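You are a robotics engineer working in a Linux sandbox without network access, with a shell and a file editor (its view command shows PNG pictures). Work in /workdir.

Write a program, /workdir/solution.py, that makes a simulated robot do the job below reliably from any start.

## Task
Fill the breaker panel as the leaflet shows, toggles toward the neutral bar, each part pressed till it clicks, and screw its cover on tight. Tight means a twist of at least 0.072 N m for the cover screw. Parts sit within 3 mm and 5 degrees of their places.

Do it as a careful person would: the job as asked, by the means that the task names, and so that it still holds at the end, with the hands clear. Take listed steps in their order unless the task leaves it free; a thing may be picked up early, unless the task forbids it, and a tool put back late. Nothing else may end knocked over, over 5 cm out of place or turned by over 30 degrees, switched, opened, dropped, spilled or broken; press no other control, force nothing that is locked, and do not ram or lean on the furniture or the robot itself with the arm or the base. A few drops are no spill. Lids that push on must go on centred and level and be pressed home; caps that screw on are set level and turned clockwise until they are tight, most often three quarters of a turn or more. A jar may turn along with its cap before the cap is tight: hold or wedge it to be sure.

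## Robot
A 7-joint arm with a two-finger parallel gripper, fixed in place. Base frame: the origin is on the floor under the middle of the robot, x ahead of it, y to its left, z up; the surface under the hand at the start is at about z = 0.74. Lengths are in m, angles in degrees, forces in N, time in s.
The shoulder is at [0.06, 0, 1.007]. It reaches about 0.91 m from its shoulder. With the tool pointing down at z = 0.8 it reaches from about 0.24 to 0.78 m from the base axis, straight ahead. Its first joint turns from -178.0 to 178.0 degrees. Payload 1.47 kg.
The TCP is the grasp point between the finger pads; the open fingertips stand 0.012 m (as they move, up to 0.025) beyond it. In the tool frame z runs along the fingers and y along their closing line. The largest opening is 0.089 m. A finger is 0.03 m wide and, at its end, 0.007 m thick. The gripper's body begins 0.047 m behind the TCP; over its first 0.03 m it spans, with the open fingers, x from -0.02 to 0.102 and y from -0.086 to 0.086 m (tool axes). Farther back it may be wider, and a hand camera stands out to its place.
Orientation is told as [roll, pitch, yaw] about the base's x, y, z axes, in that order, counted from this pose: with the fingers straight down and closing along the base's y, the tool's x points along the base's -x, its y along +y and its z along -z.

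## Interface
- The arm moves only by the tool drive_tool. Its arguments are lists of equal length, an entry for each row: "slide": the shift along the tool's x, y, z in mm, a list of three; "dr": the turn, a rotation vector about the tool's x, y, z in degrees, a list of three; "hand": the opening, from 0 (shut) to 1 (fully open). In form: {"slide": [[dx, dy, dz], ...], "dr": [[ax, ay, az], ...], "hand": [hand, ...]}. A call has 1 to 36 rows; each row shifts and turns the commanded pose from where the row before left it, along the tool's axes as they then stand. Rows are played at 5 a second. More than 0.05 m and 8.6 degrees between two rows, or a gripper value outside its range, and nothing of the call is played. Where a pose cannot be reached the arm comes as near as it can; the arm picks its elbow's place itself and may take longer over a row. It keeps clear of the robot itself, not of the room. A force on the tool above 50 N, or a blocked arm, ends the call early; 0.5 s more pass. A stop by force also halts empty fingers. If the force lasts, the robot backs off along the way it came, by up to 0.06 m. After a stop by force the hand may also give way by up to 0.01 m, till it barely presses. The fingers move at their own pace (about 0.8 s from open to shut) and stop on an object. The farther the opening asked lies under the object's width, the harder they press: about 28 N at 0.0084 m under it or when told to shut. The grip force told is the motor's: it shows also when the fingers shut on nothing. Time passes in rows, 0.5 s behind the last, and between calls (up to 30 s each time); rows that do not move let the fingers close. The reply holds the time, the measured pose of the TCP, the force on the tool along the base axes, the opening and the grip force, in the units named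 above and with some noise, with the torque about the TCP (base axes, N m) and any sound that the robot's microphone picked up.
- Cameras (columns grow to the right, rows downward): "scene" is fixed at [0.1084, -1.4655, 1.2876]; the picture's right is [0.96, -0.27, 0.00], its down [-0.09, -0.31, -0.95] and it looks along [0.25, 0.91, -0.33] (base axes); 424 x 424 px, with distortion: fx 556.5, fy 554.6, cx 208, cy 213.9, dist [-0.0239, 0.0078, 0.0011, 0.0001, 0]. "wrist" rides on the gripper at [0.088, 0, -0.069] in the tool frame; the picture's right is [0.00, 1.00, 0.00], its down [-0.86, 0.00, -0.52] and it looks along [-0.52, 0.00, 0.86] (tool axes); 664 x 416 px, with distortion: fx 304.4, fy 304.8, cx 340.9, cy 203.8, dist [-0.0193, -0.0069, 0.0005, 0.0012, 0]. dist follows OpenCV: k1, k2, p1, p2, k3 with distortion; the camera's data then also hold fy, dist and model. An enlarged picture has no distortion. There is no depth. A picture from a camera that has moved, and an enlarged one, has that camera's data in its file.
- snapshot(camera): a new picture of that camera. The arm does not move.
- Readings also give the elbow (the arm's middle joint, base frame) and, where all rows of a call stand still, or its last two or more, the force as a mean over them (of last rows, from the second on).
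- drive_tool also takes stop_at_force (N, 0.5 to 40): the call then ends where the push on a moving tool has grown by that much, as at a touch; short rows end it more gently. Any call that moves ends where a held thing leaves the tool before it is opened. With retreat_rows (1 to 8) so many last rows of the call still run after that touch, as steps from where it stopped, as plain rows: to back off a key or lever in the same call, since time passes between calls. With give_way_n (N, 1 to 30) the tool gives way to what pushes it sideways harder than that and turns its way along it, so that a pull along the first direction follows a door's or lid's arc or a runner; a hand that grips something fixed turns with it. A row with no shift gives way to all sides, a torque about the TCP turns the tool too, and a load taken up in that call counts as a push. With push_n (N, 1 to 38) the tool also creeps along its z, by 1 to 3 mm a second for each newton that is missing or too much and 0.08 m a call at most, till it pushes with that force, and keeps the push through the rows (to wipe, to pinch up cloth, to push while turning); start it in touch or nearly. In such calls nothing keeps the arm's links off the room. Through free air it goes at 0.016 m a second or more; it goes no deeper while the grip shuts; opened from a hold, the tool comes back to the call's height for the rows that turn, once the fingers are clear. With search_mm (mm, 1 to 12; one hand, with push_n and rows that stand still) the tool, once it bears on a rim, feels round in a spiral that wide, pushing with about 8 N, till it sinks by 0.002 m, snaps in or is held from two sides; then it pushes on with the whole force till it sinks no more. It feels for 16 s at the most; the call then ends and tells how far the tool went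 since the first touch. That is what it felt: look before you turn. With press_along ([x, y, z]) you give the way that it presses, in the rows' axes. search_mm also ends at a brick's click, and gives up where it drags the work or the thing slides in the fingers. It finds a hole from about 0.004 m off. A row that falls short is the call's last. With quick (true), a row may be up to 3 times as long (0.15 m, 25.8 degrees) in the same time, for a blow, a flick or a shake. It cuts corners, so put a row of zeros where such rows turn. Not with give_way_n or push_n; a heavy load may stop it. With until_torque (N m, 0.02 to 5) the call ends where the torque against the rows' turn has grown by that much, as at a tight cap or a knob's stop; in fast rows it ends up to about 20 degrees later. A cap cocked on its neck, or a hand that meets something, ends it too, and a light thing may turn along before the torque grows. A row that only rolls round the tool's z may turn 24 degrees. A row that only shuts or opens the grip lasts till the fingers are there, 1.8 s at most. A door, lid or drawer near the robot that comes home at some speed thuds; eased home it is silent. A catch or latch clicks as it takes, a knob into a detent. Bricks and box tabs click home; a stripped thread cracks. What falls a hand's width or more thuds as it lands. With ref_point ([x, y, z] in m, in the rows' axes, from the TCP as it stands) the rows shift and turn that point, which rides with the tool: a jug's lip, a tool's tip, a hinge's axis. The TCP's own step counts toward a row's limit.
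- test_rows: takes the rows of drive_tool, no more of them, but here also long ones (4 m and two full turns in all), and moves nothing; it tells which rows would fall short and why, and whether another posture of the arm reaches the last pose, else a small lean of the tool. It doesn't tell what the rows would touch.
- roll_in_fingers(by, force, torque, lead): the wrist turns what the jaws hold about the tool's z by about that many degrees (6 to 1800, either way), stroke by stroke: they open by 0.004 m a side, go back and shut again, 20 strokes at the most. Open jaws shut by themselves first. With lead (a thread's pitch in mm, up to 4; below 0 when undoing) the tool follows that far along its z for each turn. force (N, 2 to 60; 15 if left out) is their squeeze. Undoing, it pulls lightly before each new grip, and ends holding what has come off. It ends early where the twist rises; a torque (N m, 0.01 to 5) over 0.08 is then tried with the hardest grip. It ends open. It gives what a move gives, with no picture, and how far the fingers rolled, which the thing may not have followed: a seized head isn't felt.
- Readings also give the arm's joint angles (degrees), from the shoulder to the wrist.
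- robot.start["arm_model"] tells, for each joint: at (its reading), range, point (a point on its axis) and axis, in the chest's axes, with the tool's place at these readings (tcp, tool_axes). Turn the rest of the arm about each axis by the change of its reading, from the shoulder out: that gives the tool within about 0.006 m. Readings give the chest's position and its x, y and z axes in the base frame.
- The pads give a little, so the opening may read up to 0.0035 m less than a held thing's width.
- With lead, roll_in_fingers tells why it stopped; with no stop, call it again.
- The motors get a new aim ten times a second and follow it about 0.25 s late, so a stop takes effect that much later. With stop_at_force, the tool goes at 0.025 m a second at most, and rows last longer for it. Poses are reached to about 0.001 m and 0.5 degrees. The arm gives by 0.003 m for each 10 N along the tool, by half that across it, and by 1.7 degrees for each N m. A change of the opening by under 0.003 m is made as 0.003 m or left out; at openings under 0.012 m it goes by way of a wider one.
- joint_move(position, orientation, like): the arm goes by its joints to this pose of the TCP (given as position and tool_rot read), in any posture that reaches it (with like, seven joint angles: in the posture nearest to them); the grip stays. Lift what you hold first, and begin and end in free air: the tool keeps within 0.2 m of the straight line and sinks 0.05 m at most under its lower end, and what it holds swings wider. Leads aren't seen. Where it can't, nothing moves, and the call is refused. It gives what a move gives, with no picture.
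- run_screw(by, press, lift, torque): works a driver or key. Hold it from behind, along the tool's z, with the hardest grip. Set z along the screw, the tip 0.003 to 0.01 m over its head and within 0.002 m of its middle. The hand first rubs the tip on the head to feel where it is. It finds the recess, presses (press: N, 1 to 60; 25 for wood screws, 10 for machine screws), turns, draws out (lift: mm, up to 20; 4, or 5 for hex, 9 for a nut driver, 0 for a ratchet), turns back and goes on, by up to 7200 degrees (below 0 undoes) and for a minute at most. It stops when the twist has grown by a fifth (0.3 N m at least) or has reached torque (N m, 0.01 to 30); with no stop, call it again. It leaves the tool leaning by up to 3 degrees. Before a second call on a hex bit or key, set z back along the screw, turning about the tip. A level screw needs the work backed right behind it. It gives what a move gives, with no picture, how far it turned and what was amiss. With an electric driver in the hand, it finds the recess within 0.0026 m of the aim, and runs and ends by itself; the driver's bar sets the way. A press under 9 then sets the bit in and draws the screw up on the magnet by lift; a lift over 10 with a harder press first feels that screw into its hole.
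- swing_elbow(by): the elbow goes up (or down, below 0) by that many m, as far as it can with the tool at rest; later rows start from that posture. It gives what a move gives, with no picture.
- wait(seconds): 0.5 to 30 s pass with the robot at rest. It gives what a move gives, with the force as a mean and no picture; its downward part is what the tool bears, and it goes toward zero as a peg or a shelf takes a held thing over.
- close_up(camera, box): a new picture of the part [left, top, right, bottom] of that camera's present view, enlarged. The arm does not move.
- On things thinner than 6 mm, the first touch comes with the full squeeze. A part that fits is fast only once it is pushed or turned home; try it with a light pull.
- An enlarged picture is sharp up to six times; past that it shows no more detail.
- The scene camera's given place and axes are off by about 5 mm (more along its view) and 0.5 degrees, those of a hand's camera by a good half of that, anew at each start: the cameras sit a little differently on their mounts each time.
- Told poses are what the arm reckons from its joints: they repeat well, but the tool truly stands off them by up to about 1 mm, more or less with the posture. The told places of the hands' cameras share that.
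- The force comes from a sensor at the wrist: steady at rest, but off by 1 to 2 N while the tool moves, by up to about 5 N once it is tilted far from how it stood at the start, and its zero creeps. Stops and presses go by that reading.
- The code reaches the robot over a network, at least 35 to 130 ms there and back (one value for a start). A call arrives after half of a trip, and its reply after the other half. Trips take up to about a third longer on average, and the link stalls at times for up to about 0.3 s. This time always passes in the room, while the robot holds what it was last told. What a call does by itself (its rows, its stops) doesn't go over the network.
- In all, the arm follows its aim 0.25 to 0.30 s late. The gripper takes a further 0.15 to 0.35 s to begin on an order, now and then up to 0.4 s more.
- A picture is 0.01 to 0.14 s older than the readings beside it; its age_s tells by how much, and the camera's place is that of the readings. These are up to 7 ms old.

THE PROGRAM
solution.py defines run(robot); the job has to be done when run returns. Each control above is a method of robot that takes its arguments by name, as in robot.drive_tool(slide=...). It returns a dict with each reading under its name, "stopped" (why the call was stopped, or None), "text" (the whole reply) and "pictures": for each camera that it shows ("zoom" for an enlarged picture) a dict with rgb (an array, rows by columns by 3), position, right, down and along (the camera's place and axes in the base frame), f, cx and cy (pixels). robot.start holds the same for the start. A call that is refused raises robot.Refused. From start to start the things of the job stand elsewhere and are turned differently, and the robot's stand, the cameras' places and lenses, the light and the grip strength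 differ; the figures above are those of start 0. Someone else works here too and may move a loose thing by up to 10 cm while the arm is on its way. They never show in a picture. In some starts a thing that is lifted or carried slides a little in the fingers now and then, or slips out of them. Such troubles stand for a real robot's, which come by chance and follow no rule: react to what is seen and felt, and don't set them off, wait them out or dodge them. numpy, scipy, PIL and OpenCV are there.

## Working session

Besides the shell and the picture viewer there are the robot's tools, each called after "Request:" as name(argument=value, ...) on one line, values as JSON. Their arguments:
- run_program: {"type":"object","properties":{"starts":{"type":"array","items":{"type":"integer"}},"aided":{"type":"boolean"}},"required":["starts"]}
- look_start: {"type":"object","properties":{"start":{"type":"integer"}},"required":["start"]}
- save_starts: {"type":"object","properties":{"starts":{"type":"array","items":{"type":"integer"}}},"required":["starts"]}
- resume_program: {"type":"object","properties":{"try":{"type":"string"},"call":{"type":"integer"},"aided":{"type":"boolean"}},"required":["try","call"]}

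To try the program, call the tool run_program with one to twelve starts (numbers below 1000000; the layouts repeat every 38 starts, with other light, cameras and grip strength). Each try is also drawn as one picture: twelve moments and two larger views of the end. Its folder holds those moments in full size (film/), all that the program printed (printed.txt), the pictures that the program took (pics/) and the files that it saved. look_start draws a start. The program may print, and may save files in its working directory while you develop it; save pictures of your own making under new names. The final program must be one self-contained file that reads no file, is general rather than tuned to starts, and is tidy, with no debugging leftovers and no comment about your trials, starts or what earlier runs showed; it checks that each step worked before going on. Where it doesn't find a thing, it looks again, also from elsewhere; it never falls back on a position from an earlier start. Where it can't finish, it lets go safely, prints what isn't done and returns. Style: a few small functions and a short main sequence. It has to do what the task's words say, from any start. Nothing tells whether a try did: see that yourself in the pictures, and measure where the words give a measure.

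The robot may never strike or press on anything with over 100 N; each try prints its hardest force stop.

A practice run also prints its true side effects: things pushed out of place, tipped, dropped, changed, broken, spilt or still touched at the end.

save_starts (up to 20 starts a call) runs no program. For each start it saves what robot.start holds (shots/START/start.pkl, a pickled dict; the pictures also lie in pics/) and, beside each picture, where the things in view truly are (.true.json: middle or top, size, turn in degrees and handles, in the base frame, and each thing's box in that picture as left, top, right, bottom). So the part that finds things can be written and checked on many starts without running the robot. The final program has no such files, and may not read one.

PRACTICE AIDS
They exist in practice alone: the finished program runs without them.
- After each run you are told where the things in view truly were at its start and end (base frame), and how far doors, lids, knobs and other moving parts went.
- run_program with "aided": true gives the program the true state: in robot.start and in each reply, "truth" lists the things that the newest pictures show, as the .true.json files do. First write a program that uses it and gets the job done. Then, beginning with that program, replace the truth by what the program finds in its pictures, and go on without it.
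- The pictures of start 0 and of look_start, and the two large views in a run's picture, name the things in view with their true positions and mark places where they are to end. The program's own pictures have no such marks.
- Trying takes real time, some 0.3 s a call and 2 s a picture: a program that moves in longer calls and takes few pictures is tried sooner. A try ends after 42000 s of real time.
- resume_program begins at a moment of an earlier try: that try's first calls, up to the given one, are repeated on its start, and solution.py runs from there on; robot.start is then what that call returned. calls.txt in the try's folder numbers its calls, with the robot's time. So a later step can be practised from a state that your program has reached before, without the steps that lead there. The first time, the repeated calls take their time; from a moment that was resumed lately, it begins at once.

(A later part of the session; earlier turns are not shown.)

Request:
run_program(starts=[0,3,6,7,10,11,16,19])

```text
start 0: the program ran to its end; ended at 420 s after 209 calls; force stops 0; side effects: none; picture: runs/033_start0/film.png
truly, at the start (base frame, m): panel cover middle [0.521, 0.219, 0.75], turned 71.0 degrees; fifteen amp breaker middle [0.463, -0.371, 0.752], turned 20.0 degrees; twenty amp breaker middle [0.658, -0.102, 0.752], turned -25.0 degrees; thirty amp breaker middle [0.609, -0.637, 0.752], turned -41.0 degrees; blank filler middle [0.411, -0.581, 0.752], turned -123.0 degrees; twenty amp breaker middle [0.337, -0.219, 0.752], turned 91.0 degrees; fifteen amp breaker middle [0.364, -0.097, 0.752], turned 52.0 degrees; twenty amp breaker middle [0.664, -0.237, 0.752], turned -109.0 degrees; neutral bar middle [0.702, 0.13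, 0.746], turned -94.0 degrees; cover screw middle [0.344, -0.341, 0.743], turned 116.0 degrees
truly, at the end (base frame, m): panel cover middle [0.521, 0.219, 0.75], turned 71.0 degrees; fifteen amp breaker middle [0.463, -0.371, 0.752], turned 20.0 degrees; twenty amp breaker middle [0.489, 0.194, 0.765], turned -176.0 degrees; thirty amp breaker middle [0.609, -0.637, 0.752], turned -41.0 degrees; blank filler middle [0.486, -0.097, 0.79], turned 48.0 degrees; twenty amp breaker middle [0.535, -0.079, 0.782], turned -90.0 degrees; fifteen amp breaker middle [0.535, -0.054, 0.782], turned -90.0 degrees; twenty amp breaker middle [0.664, -0.237, 0.752], turned -109.0 degrees; neutral bar middle [0.702, 0.13, 0.746], turned -94.0 degrees; breaker panel leaflet middle [0.842, -0.043, 0.873], turned -88.0 degrees
the red part has slipped out

start 3: the program ran to its end; ended at 408 s after 208 calls; force stops 0; side effects: none; picture: runs/033_start3/film.png
truly, at the start (base frame, m): panel cover middle [0.084, 0.614, 0.75], turned 137.0 degrees; fifteen amp breaker middle [0.488, 0.514, 0.752], turned 9.0 degrees; twenty amp breaker middle [0.403, 0.256, 0.752], turned -61.0 degrees; thirty amp breaker middle [0.554, 0.277, 0.752], turned -174.0 degrees; blank filler middle [0.268, 0.324, 0.77], turned 42.0 degrees; twenty amp breaker middle [0.737, 0.12, 0.752], turned -153.0 degrees; fifteen amp breaker middle [0.516, 0.14, 0.752], turned -121.0 degrees; twenty amp breaker middle [0.322, 0.209, 0.752], turned 89.0 degrees; neutral bar middle [0.312, 0.673, 0.746], turned -41.0 degrees; cover screw middle [0.529, 0.178, 0.743], turned 45.0 degrees; cover screw middle [0.473, 0.208, 0.743], turned -79.0 degrees
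truly, at the end (base frame, m): panel cover middle [0.245, 0.37, 0.792], turned -48.0 degrees; fifteen amp breaker middle [0.488, 0.514, 0.752], turned 9.0 degrees; twenty amp breaker middle [0.403, 0.256, 0.752], turned -61.0 degrees; thirty amp breaker middle [0.424, 0.447, 0.765], turned 154.0 degrees; blank filler middle [0.388, 0.337, 0.774], turned 133.0 degrees; twenty amp breaker middle [0.737, 0.12, 0.752], turned -153.0 degrees; fifteen amp breaker middle [0.346, 0.402, 0.786], turned -61.0 degrees; twenty amp breaker middle [0.322, 0.209, 0.752], turned 89.0 degrees; neutral bar middle [0.316, 0.483, 0.761], turned 93.0 degrees; cover screw middle [0.529, 0.178, 0.743], turned 45.0 degrees; cover screw middle [0.473, 0.208, 0.743], turned -79.0 degrees; breaker panel leaflet middle [0.598, 0.658, 0.873], turned -49.0 degrees; cross screwdriver middle [0.663, 0.326, 0.755], turned -51.0 degrees

start 6: the program ran to its end; ended at 447 s after 226 calls; force stops 0; side effects: none; picture: runs/033_start6/film.png
truly, at the start (base frame, m): panel cover middle [0.439, 0.248, 0.75], turned 138.0 degrees; fifteen amp breaker middle [0.375, -0.416, 0.752], turned -5.0 degrees; twenty amp breaker middle [0.446, -0.307, 0.752], turned 154.0 degrees; thirty amp breaker middle [0.372, -0.112, 0.776], turned 165.0 degrees; blank filler middle [0.547, -0.42, 0.752], turned 32.0 degrees; twenty amp breaker middle [0.326, -0.276, 0.752], turned -173.0 degrees; fifteen amp breaker middle [0.407, -0.555, 0.752], turned -77.0 degrees; twenty amp breaker middle [0.599, -0.589, 0.752], turned 16.0 degrees; neutral bar middle [0.663, 0.274, 0.746], turned -136.0 degrees; cover screw middle [0.555, -0.292, 0.743], turned -171.0 degrees; cover screw middle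 [0.662, -0.254, 0.743], turned 114.0 degrees
truly, at the end (base frame, m): panel cover middle [0.452, -0.086, 0.826], turned -54.0 degrees; fifteen amp breaker middle [0.535, -0.054, 0.782], turned -90.0 degrees; twenty amp breaker middle [0.52, -0.396, 0.752], turned -159.0 degrees; thirty amp breaker middle [0.372, -0.112, 0.776], turned 165.0 degrees; blank filler middle [0.534, -0.148, 0.765], turned -140.0 degrees; twenty amp breaker middle [0.535, -0.079, 0.782], turned -90.0 degrees; fifteen amp breaker middle [0.407, -0.555, 0.752], turned -77.0 degrees; twenty amp breaker middle [0.599, -0.589, 0.752], turned 16.0 degrees; neutral bar middle [0.663, 0.274, 0.746], turned -136.0 degrees; breaker panel leaflet middle [0.805, -0.052, 0.873], turned -85.0 degrees; cross screwdriver middle [0.673, -0.405, 0.755], turned -99.0 degrees

start 7: the program ran to its end; ended at 446 s after 233 calls; force stops 0; side effects: none; picture: runs/033_start7/film.png
truly, at the start (base frame, m): panel cover middle [0.135, 0.647, 0.75], turned 169.0 degrees; fifteen amp breaker middle [0.824, 0.152, 0.752], turned -114.0 degrees; twenty amp breaker middle [0.243, 0.31, 0.752], turned -161.0 degrees; thirty amp breaker middle [0.467, 0.209, 0.752], turned -151.0 degrees; blank filler middle [0.707, 0.003, 0.752], turned 59.0 degrees; twenty amp breaker middle [0.536, 0.14, 0.752], turned 137.0 degrees; fifteen amp breaker middle [0.505, 0.017, 0.752], turned 15.0 degrees; twenty amp breaker middle [0.412, 0.105, 0.752], turned 114.0 degrees; neutral bar middle [0.424, 0.602, 0.746], turned -22.0 degrees; cover screw middle [0.674, 0.097, 0.743], turned -124.0 degrees; cover screw middle [0.526, 0.301, 0.743], turned -28.0 degrees; cross screwdriver middle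 [0.666, 0.322, 0.755], turned -51.0 degrees
truly, at the end (base frame, m): panel cover middle [0.254, 0.408, 0.805], turned -18.0 degrees; fifteen amp breaker middle [0.824, 0.152, 0.752], turned -114.0 degrees; twenty amp breaker middle [0.242, 0.307, 0.752], turned -174.0 degrees; thirty amp breaker middle [0.349, 0.498, 0.794], turned -36.0 degrees; blank filler middle [0.45, 0.4, 0.765], turned 99.0 degrees; twenty amp breaker middle [0.536, 0.14, 0.752], turned 137.0 degrees; fifteen amp breaker middle [0.374, 0.423, 0.789], turned 35.0 degrees; twenty amp breaker middle [0.412, 0.105, 0.752], turned 114.0 degrees; neutral bar middle [0.299, 0.441, 0.755], turned -134.0 degrees; cover screw middle [0.674, 0.097, 0.743], turned -124.0 degrees; breaker panel leaflet middle [0.649, 0.591, 0.873], turned -43.0 degrees; cross screwdriver middle [0.666, 0.322, 0.755], turned -51.0 degrees

start 10: the program ran to its end; ended at 440 s after 221 calls; force stops 0; side effects: none; picture: runs/033_start10/film.png
truly, at the start (base frame, m): panel cover middle [0.517, 0.369, 0.75], turned -96.0 degrees; fifteen amp breaker middle [0.289, 0.042, 0.752], turned 108.0 degrees; twenty amp breaker middle [0.455, -0.187, 0.752], turned 57.0 degrees; thirty amp breaker middle [0.385, -0.448, 0.752], turned 100.0 degrees; blank filler middle [0.374, -0.296, 0.752], turned -58.0 degrees; twenty amp breaker middle [0.265, -0.262, 0.752], turned -70.0 degrees; fifteen amp breaker middle [0.478, -0.291, 0.752], turned -13.0 degrees; twenty amp breaker middle [0.271, -0.102, 0.752], turned 157.0 degrees; neutral bar middle [0.616, 0.162, 0.746], turned 55.0 degrees; cover screw middle [0.59, -0.361, 0.743], turned 151.0 degrees; cover screw middle [0.346, -0.383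, 0.743], turned 73.0 degrees; cross screwdriver middle [0.617, -0.219, 0.755], turned -88.0 degrees
truly, at the end (base frame, m): panel cover middle [0.353, 0.116, 0.79], turned -95.0 degrees; fifteen amp breaker middle [0.516, 0.066, 0.805], turned -79.0 degrees; twenty amp breaker middle [0.455, -0.187, 0.752], turned 57.0 degrees; thirty amp breaker middle [0.493, 0.018, 0.773], turned -98.0 degrees; blank filler middle [0.45, 0.085, 0.765], turned 180.0 degrees; twenty amp breaker middle [0.265, -0.262, 0.752], turned -70.0 degrees; fifteen amp breaker middle [0.478, -0.291, 0.752], turned -13.0 degrees; twenty amp breaker middle [0.271, -0.102, 0.752], turned 157.0 degrees; neutral bar middle [0.505, 0.091, 0.761], turned 77.0 degrees; cover screw middle [0.59, -0.361, 0.743], turned 151.0 degrees; cover screw middle [0.346, -0.383, 0.743], turned 73.0 degrees; cross screwdriver middle [0.617, -0.219, 0.755], turned -88.0 degrees; breaker panel leaflet middle [0.781, -0.032, 0.873], turned -95.0 degrees

start 11: the program ran to its end; ended at 459 s after 233 calls; force stops 0; side effects: none; picture: runs/033_start11/film.png
truly, at the start (base frame, m): panel cover middle [0.458, 0.433, 0.75], turned 109.0 degrees; fifteen amp breaker middle [0.432, -0.271, 0.752], turned 16.0 degrees; twenty amp breaker middle [0.57, -0.486, 0.752], turned 151.0 degrees; thirty amp breaker middle [0.449, -0.497, 0.752], turned 148.0 degrees; blank filler middle [0.362, -0.118, 0.752], turned 47.0 degrees; twenty amp breaker middle [0.319, -0.287, 0.752], turned 103.0 degrees; fifteen amp breaker middle [0.366, 0.129, 0.752], turned -116.0 degrees; twenty amp breaker middle [0.658, 0.005, 0.752], turned -170.0 degrees; neutral bar middle [0.632, 0.23,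 0.746], turned -139.0 degrees; cover screw middle [0.297, -0.016, 0.743], turned 175.0 degrees; cover screw middle [0.594, -0.315, 0.743], turned 4.0 degrees
truly, at the end (base frame, m): panel cover middle [0.508, 0.031, 0.824], turned -103.0 degrees; fifteen amp breaker middle [0.432, -0.271, 0.752], turned 16.0 degrees; twenty amp breaker middle [0.57, -0.486, 0.752], turned 151.0 degrees; thirty amp breaker middle [0.524, 0.098, 0.789], turned -137.0 degrees; blank filler middle [0.549, -0.036, 0.765], turned 165.0 degrees; twenty amp breaker middle [0.319, -0.287, 0.752], turned 103.0 degrees; fifteen amp breaker middle [0.461, 0.093, 0.772], turned 55.0 degrees; twenty amp breaker middle [0.658, 0.005, 0.752], turned -170.0 degrees; neutral bar middle [0.458, -0.074, 0.774], turned 30.0 degrees; cover screw middle [0.297, -0.016, 0.743], turned 175.0 degrees; cover screw middle [0.594, -0.315, 0.743], turned 4.0 degrees; cross screwdriver middle [0.674, -0.215, 0.755], turned -97.0 degrees; breaker panel leaflet middle [0.842, -0.075, 0.873], turned -86.0 degrees

start 16: the program ran to its end; ended at 440 s after 222 calls; force stops 0; side effects: none; picture: runs/033_start16/film.png
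truly, at the start (base frame, m): panel cover middle [0.128, 0.582, 0.75], turned -114.0 degrees; fifteen amp breaker middle [0.567, 0.041, 0.752], turned -56.0 degrees; twenty amp breaker middle [0.72, -0.006, 0.752], turned 15.0 degrees; thirty amp breaker middle [0.613, 0.179, 0.752], turned -68.0 degrees; blank filler middle [0.576, 0.397, 0.752], turned -134.0 degrees; twenty amp breaker middle [0.622, -0.096, 0.752], turned -34.0 degrees; fifteen amp breaker middle [0.366, 0.172, 0.752], turned -135.0 degrees; twenty amp breaker middle [0.452, 0.083, 0.752], turned -70.0 degrees; neutral bar middle [0.274, 0.715, 0.746], turned 137.0 degrees; cover screw middle [0.526, 0.141, 0.743], turned -99.0 degrees; cover screw middle [0.655, 0.049, 0.743], turned -157.0 degrees; cross screwdriver middle [0.711, 0.238, 0.755], turned -38.0 degrees; breaker panel leaflet middle [0.565, 0.651, 0.873], turned -53.0 degrees
truly, at the end (base frame, m): panel cover middle [0.386, 0.384, 0.812], turned -43.0 degrees; fifteen amp breaker middle [0.567, 0.041, 0.752], turned -56.0 degrees; twenty amp breaker middle [0.72, -0.006, 0.752], turned 15.0 degrees; thirty amp breaker middle [0.613, 0.179, 0.752], turned -68.0 degrees; blank filler middle [0.464, 0.399, 0.765], turned -111.0 degrees; twenty amp breaker middle [0.419, 0.362, 0.776], turned 44.0 degrees; fifteen amp breaker middle [0.381, 0.446, 0.782], turned -45.0 degrees; twenty amp breaker middle [0.399, 0.428, 0.782], turned -45.0 degrees; neutral bar middle [0.274, 0.715, 0.746], turned 137.0 degrees; cover screw middle [0.655, 0.049, 0.743], turned -157.0 degrees; breaker panel leaflet middle [0.565, 0.651, 0.873], turned -53.0 degrees; cross screwdriver middle [0.711, 0.238, 0.755], turned -38.0 degrees

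start 19: the program ran to its end; ended at 232 s after 117 calls; force stops 0; side effects: none; picture: runs/033_start19/film.png
truly, at the start (base frame, m): panel cover middle [0.436, 0.362, 0.75], turned -55.0 degrees; fifteen amp breaker middle [0.295, -0.089, 0.752], turned 14.0 degrees; twenty amp breaker middle [0.339, -0.379, 0.752], turned 97.0 degrees; thirty amp breaker middle [0.614, -0.117, 0.752], turned -6.0 degrees; blank filler middle [0.324, -0.252, 0.752], turned 165.0 degrees; twenty amp breaker middle [0.502, -0.293, 0.752], turned -143.0 degrees; fifteen amp breaker middle [0.441, -0.172, 0.752], turned 69.0 degrees; twenty amp breaker middle [0.291, 0.029, 0.752], turned 142.0 degrees; neutral bar middle [0.626, 0.286, 0.746], turned 76.0 degrees; cover screw middle [0.416, -0.262, 0.744], turned -7.0 degrees; cover screw middle [0.436, -0.42, 0.744], turned -129.0 degrees
truly, at the end (base frame, m): panel cover middle [0.436, 0.362, 0.75], turned -55.0 degrees; fifteen amp breaker middle [0.295, -0.089, 0.752], turned 14.0 degrees; twenty amp breaker middle [0.339, -0.379, 0.752], turned 97.0 degrees; thirty amp breaker middle [0.614, -0.117, 0.752], turned -6.0 degrees; blank filler middle [0.324, -0.252, 0.752], turned 165.0 degrees; twenty amp breaker middle [0.502, -0.293, 0.752], turned -143.0 degrees; fifteen amp breaker middle [0.441, -0.172, 0.752], turned 69.0 degrees; twenty amp breaker middle [0.291, 0.029, 0.752], turned 142.0 degrees; neutral bar middle [0.38, -0.034, 0.753], turned -93.0 degrees; cover screw middle [0.416, -0.262, 0.744], turned -7.0 degrees; cover screw middle [0.436, -0.42, 0.744], turned -129.0 degrees; breaker panel leaflet middle [0.794, -0.06, 0.873], turned -89.0 degrees; cross screwdriver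 middle [0.625, -0.287, 0.755], turned -90.0 degrees
the bar part has slipped out
```

```bash
cd /workdir; wc -l src/*.py dev/*.py; cat build.sh; nproc
```

```text
    99 src/a_geom.py
   202 src/b_shapes.py
   437 src/c_vision.py
   196 src/d_arm.py
   124 src/e_bench.py
   272 src/f_handling.py
   201 src/g_job.py
    97 dev/arm1.py
    39 dev/base0.py
    65 dev/debug.py
    13 dev/exp0.py
    16 dev/exp1.py
    32 dev/kin0.py
    51 dev/lib.py
    13 dev/look0.py
    16 dev/m1.py
     8 dev/m2.py
    57 dev/m3.py
    24 dev/m4.py
    31 dev/m5.py
    23 dev/m6.py
    55 dev/meas1.py
    33 dev/meas2.py
    14 dev/mont.py
     5 dev/show.py
    12 dev/survey.py
    20 dev/t_box.py
    23 dev/t_dims.py
    13 dev/t_hand.py
    19 dev/t_panel.py
    26 dev/t_plan.py
    15 dev/t_scr.py
    29 dev/t_screw.py
    27 dev/t_spot.py
    17 dev/t_way.py
    14 dev/util.py
    14 dev/x.py
  2352 total
#!/bin/sh
# build.sh [extra files]: concatenates src/*.py and the extras into solution.py
cat src/*.py "$@" > solution.py
python3 -m py_compile solution.py
2
```

```bash
cd /workdir; cat src/a_geom.py src/b_shapes.py
```

```text
"""Fills a breaker panel as its leaflet shows and screws the cover on.

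Lengths are in millimetres, angles in degrees; a pose is a 4x4 matrix in the base frame.
"""
import collections
import contextlib
import functools
import itertools

import cv2
import numpy as np
from scipy import ndimage
from scipy.optimize import least_squares
from scipy.spatial import ConvexHull
from scipy.spatial.transform import Rotation

TABLE = 740.0
UP = np.array([0.0, 0.0, 1.0])


class Trouble(Exception):
    """A step did not work."""


# ---------------------------------------------------------------- geometry

def unit(v):
    return np.asarray(v, float) / np.linalg.norm(v)


def cross(a, b):
    return a[..., [1, 2, 0]] * b[..., [2, 0, 1]] - a[..., [2, 0, 1]] * b[..., [1, 2, 0]]


def shift(x=0.0, y=0.0, z=0.0):
    T = np.eye(4)
    T[:3, 3] = x, y, z
    return T


def turn(x=0.0, y=0.0, z=0.0):
    """The pose turned by a rotation vector."""
    T = np.eye(4)
    T[:3, :3] = cv2.Rodrigues(np.radians([float(x), float(y), float(z)]))[0]
    return T


def motion(six):
    return shift(*six[:3]) @ turn(*six[3:])


def frame(origin, y, z):
    """The pose at origin with its z axis along z and its y axis nearest to y."""
    T = shift(*origin)
    T[:3, 2] = unit(z)
    T[:3, 0] = unit(np.cross(y, z))
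    T[:3, 1] = np.cross(T[:3, 2], T[:3, 0])
    return T


def inv(T):
    return np.linalg.inv(T)


def at(T, points):
    return np.asarray(points, float) @ T[:3, :3].T + T[:3, 3]


def rotvec(T):
    return np.degrees(Rotation.from_matrix(T[:3, :3]).as_rotvec())


def heading(v):
    return np.degrees(np.arctan2(v[1], v[0]))


def gap(A, B):
    """Distance and angle between two poses."""
    return np.linalg.norm(A[:3, 3] - B[:3, 3]), np.linalg.norm(rotvec(inv(A) @ B))


def spun(pose, angle):
    """The pose turned about the upright through its origin."""
    return shift(*pose[:3, 3]) @ turn(z=angle) @ shift(*-pose[:3, 3]) @ pose


def between(A, B, step=40.0, spin=0.0):
    """Poses on the straight way from A (left out) to B; spin is the part of the turn that is about the upright."""
    rest, way = rotvec(inv(A) @ spun(B, -spin)), B[:3, 3] - A[:3, 3]
    n = max(1, int(np.ceil(max(np.linalg.norm(way) / step, np.hypot(np.linalg.norm(rest), spin) / 7.8))))
    return [spun(shift(*way * k / n) @ A @ turn(*rest * k / n), spin * k / n) for k in range(1, n + 1)]


DOWN = turn(y=180)


def tip_reach(width):
    """How far the fingertips stand beyond the TCP at an opening."""
    return np.sqrt(55.0 ** 2 - (width / 2 - 9.0) ** 2) - 30.0


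# ---------------------------------------------------------------- shapes

def pieces(lines, length):
    """Cuts lines into pieces; gives their middles, half lengths as vectors and line numbers."""
    way = lines[:, 1] - lines[:, 0]
    count = np.ceil(np.linalg.norm(way, axis=1) / length).astype(int)
    line = np.repeat(np.arange(len(lines)), count)
    part = (np.concatenate([np.arange(n) for n in count]) + 0.5) / count[line]
    return lines[line, 0] + way[line] * part[:, None], way[line] / count[line, None] / 2, line


class Solid:
    """A convex body with its face planes and its edges."""

    def __init__(self, corners, dark=False):
        self.corners, self.dark = np.array(corners, float), dark
        hull = ConvexHull(self.corners)
        self.planes = np.unique(hull.equations.round(5), axis=0)
        ends, normals = [], []
        for i, neighbours in enumerate(hull.neighbors):
            for k, j in enumerate(neighbours):
                if j > i and hull.equations[i, :3] @ hull.equations[j, :3] < 0.9999:
                    ends.append(self.corners[np.delete(hull.simplices[i], k)])
                    normals.append(hull.equations[[i, j], :3])
        self.ends, self.normals = np.array(ends), np.array(normals)
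        self.points = np.vstack([self.corners, pieces(self.ends, 6)[0]])


class Shape:
    """Solids, and the lines to look for if these are not the solids' own edges."""

    def __init__(self, solids, lines=None):
        self.solids, self.lines = solids, None if lines is None else np.array(lines, float)
        self.corners = np.vstack([s.corners for s in solids])
        self.middle = (self.corners.min(0) + self.corners.max(0)) / 2
        self.radius = np.linalg.norm(self.corners - self.middle, axis=1).max()
        self.planes = np.vstack([s.planes for s in solids])
        self.firsts = np.cumsum([0] + [len(s.planes) for s in solids[:-1]])
        self.ends = np.vstack([s.ends for s in solids])
        self.normals = np.vstack([s.normals for s in solids])
        self.points = np.vstack([s.points for s in solids])

    def distance(self, points):
        """How far each point lies outside, at least."""
        heights = points @ self.planes[:, :3].T + self.planes[:, 3]
        return np.maximum.reduceat(heights, self.firsts, axis=1).min(1)

    def hides(self, points, eye):
        """Which points the eye cannot see because of this shape."""
        height = points @ self.planes[:, :3].T + self.planes[:, 3] + 0.25
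        rise = (eye - points) @ self.planes[:, :3].T + 1e-9
        enter = np.maximum.reduceat(np.where(rise < 0, -height / rise, 0), self.firsts, axis=1)
        leave = np.minimum.reduceat(np.where(rise > 0, -height / rise, 1), self.firsts, axis=1)
        return (np.maximum(enter, 0) < np.minimum(leave, 1)).any(1)

    def outline(self, eye):
        """The lines that show from the eye: creases and contours."""
        if self.lines is not None:
            return self.lines
        facing = np.einsum("efk,ek->ef", self.normals, eye - self.ends[:, 0]) > 0
        crease = (self.normals[:, 0] * self.normals[:, 1]).sum(1) < 0.9
        return self.ends[(facing[:, 0] != facing[:, 1]) | (facing[:, 0] & crease)]


def cuboid(x, y, z, dark=False):
    """Each extent is a pair of limits, or one number for as much to either side."""
    return Solid(list(itertools.product(*[(-e, e) if np.isscalar(e) else e for e in (x, y, z)])), dark)


def ring(radius, z, x=0.0, y=0.0, n=16):
    angles = np.arange(n) * 2 * np.pi / n
    return np.c_[x + radius * np.cos(angles), y + radius * np.sin(angles), np.full(n, z)]


def lathe(*profile, n=16):
    return Solid(np.vstack([ring(radius, z, n=n) for radius, z in profile]))


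def loop(corners):
    return list(zip(corners, np.roll(corners, 1, axis=0)))


def rectangle(x, y, z):
    return np.array([[x[0], y[0], z], [x[1], y[0], z], [x[1], y[1], z], [x[0], y[1], z]], float)


# The panel's frame lies on the table under the middle socket: x away from the neutral bar, y along the row.
LEAFLET_ORDER = ("blue", "red", "green", "white", "red", "blue", "red")
SLOTS = 25.4 * np.arange(3, -4, -1)
FLOOR, SOCKET, RIM, LID, POST, TROUGH = 4.0, 6.5, 52.0, 55.0, 109.0, -78.0
CONTACTS = [rectangle((-15, 15), (y - 6, y + 6), SOCKET) for y in SLOTS]
PANEL = Shape(
    [cuboid((-120, -117), 125, (0, RIM)), cuboid((67, 70), 125, (0, RIM)),
     cuboid((-120, 70), (122, 125), (0, RIM)), cuboid((-120, 70), (-125, -122), (0, RIM)),
     cuboid(11, (98, 122), (0, RIM)), cuboid(11, (-122, -98), (0, RIM)),
     cuboid((-120, 70), 125, (0, FLOOR)), cuboid(34, 90, (0, SOCKET - 0.1)),
     cuboid((30.5, 33.5), 90, (0, 11.5)), cuboid((-33.5, -30.5), 90, (0, 11.5)),
     *[cuboid(33, (y - 2, y + 2), (0, 11.5)) for y in 25.4 * np.arange(-3.5, 4)],
     cuboid((TROUGH - 9.5, TROUGH + 9.5), 53.5, (0, 22.5)),
     cuboid((-36, -14), (125, 146), (0, 12)), cuboid((-36, -14), (-146, -125), (0, 12))],
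    [line for corners in CONTACTS + [rectangle((-11, 11), (y - 11, y + 11), RIM) for y in (POST, -POST)]
     for line in loop(corners)])

# The cover's frame is the panel's when it is on, lifted to the rim.
LABELS = [rectangle((27.5, 44), (y - 10.7, y + 10.7), 3.1) for y in SLOTS]
HANDLE = -37.0
COVER = Shape(
    [cuboid((-120, -20), 125, (0, 3)), cuboid((20, 70), 125, (0, 3)),
     cuboid(20, (89.7, 125), (0, 3)), cuboid(20, (-125, -89.7), (0, 3)),
     cuboid((HANDLE - 6, HANDLE + 6), 24, (3, 21), dark=True)],
    [line for corners in LABELS + [rectangle((-119.7, 70), (-124.8, 124.8), 3),
                                   rectangle((-20, 20), (-89.7, 89.7), 3)]
     for line in loop(corners)])

# A breaker stands on its frame's origin as in the panel, its toggle toward -x.
BLANK = Shape([cuboid(29.5, 9.3, (0, 6.3), dark=True), cuboid(35.6, 11.9, (6.3, 30), dark=True),
               cuboid(35.6, 11.9, (30, 44.9)),
               Solid(np.vstack([rectangle((-x, x), (-y, y), z)
                                for x, y, z in ((19, 12.25, 44.9), (19, 12.25, 59.5), (17.5, 10.75, 61))]))])
BREAKER = Shape(BLANK.solids + [Solid([[x + lean, y, z] for x in (-8.3, -2.3) for y in (-5.6, 5.6)
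                                       for lean, z in ((0, 61), (-4.1, 70.8))], dark=True)])
ROW = Shape([Solid(at(shift(0, y, SOCKET), solid.corners)) for colour, y in zip(LEAFLET_ORDER, SLOTS)
             for solid in (BLANK if colour == "white" else BREAKER).solids[1:]])
BAR = Shape([cuboid(6, 50, 8)] + [Solid(np.vstack([ring(2.7, z, y=y, n=8) for z in (8, 11)]))
                                  for y in 12.0 * np.arange(-3.5, 4)])
# A screw's frame lies in the middle of its head, the shank along -z.
SCREW = Shape([lathe((4.5, -2), (4.5, 0.8), (3.5, 2)), lathe((1.6, -16), (2.4, -15.2), (2.4, -2))])
LEAFLET = Shape([Solid([[x, y, z] for y in (-210, 210) for x, z in ((0, 0), (153, 265), (158, 265), (193, 0))])],
                loop(np.array([[0, -210, 1], [0, 210, 1], [153, 210, 265], [153, -210, 265]])))

Kind = collections.namedtuple("Kind", "shape colour rests")
UPRIGHT, ON_SIDE, LYING = [np.eye(4)], [turn(x=90), turn(x=-90)], turn(y=80)
KINDS = {"leaflet": Kind(LEAFLET, "white", UPRIGHT), "cover": Kind(COVER, "white", UPRIGHT),
         **{colour: Kind(BREAKER, colour, UPRIGHT + ON_SIDE) for colour in ("red", "blue", "green")},
         "white": Kind(BLANK, "white", UPRIGHT + ON_SIDE[:1]),
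         "bar": Kind(BAR, "white", UPRIGHT + [turn(y=90)]),
         "screw": Kind(SCREW, "white", [LYING])}
WRIST = Shape([lathe((30, -55), (55, -25), (55, 25), (30, 55), n=6)])


@functools.lru_cache(maxsize=None)
def hand_shape(opening):
    """The gripper with its camera and the last link, in the tool frame."""
    half, tip = opening / 2, tip_reach(opening)
    solids = [Solid([[x * s, y, z] for s in (1, -1) for y in (53, -53) for x, z in ((24, -43), (38, -150))]),
              cuboid((-58, -30), 20, (-122, -78)), lathe((45, -150), (45, -295), n=8),
              Solid([[x, y, z] for y in (14, -14) for x, z in ((74, -78), (95, -58), (108, -85), (35, -128))])]
    for s in (1, -1):
        link = ((half, tip - 50), (half + 17, tip - 38), (56 + 0.74 * half, -32 - 0.66 * half), (50, -92))
        solids += [cuboid(16, sorted((s * half, s * (half + 7))), (tip - 10, tip)),
                   cuboid(16, sorted((s * half, s * (half + 14))), (tip - 50, tip - 10)),
                   Solid([[x, s * y, z] for x in (8, -8) for y, z in link])]
    return Shape(solids)


class Thing:
    def __init__(self, kind, shape, pose):
        self.kind, self.shape, self.pose = kind, shape, pose

    @property
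    def middle(self):
        return at(self.pose, self.shape.middle)

    @property
    def lowest(self):
        return at(self.pose, self.shape.corners)[:, 2].min()

    def moved(self, by):
        return Thing(self.kind, self.shape, by @ self.pose)

    def nudged(self, six, axes=np.eye(4)):
        """The thing shifted along the axes and turned about them at its middle."""
        pivot = shift(*self.middle - axes[:3, 3]) @ axes
        return self.moved(pivot @ motion(six) @ inv(pivot))

    def turned(self, angle):
        return self.nudged((0, 0, 0, 0, 0, angle))


def resting(kind, rest, place):
    """A thing that lies turned by rest, its middle over the place."""
    shape = KINDS[kind].shape
    lowest = np.r_[at(rest, shape.middle)[:2], at(rest, shape.corners)[:, 2].min()]
    return Thing(kind, shape, shift(*place - lowest) @ rest)


def hand_at(pose, opening):
    return Thing("hand", hand_shape(round(opening)), pose)


def clearance(mover, obstacles, enough=30.0, table=True):
    """The least gap between a thing and the table or the obstacles, if it is less than enough."""
    points = at(mover.pose, mover.shape.points)
    least = min(enough, points[:, 2].min() - TABLE) if table else enough
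    for other in obstacles:
        near = np.linalg.norm(points - other.middle, axis=1) < other.shape.radius + enough
        if near.any():
            least = min(least, other.shape.distance(at(inv(other.pose), points[near])).min(),
                        mover.shape.distance(at(inv(mover.pose) @ other.pose, other.shape.corners)).min())
    return least
```

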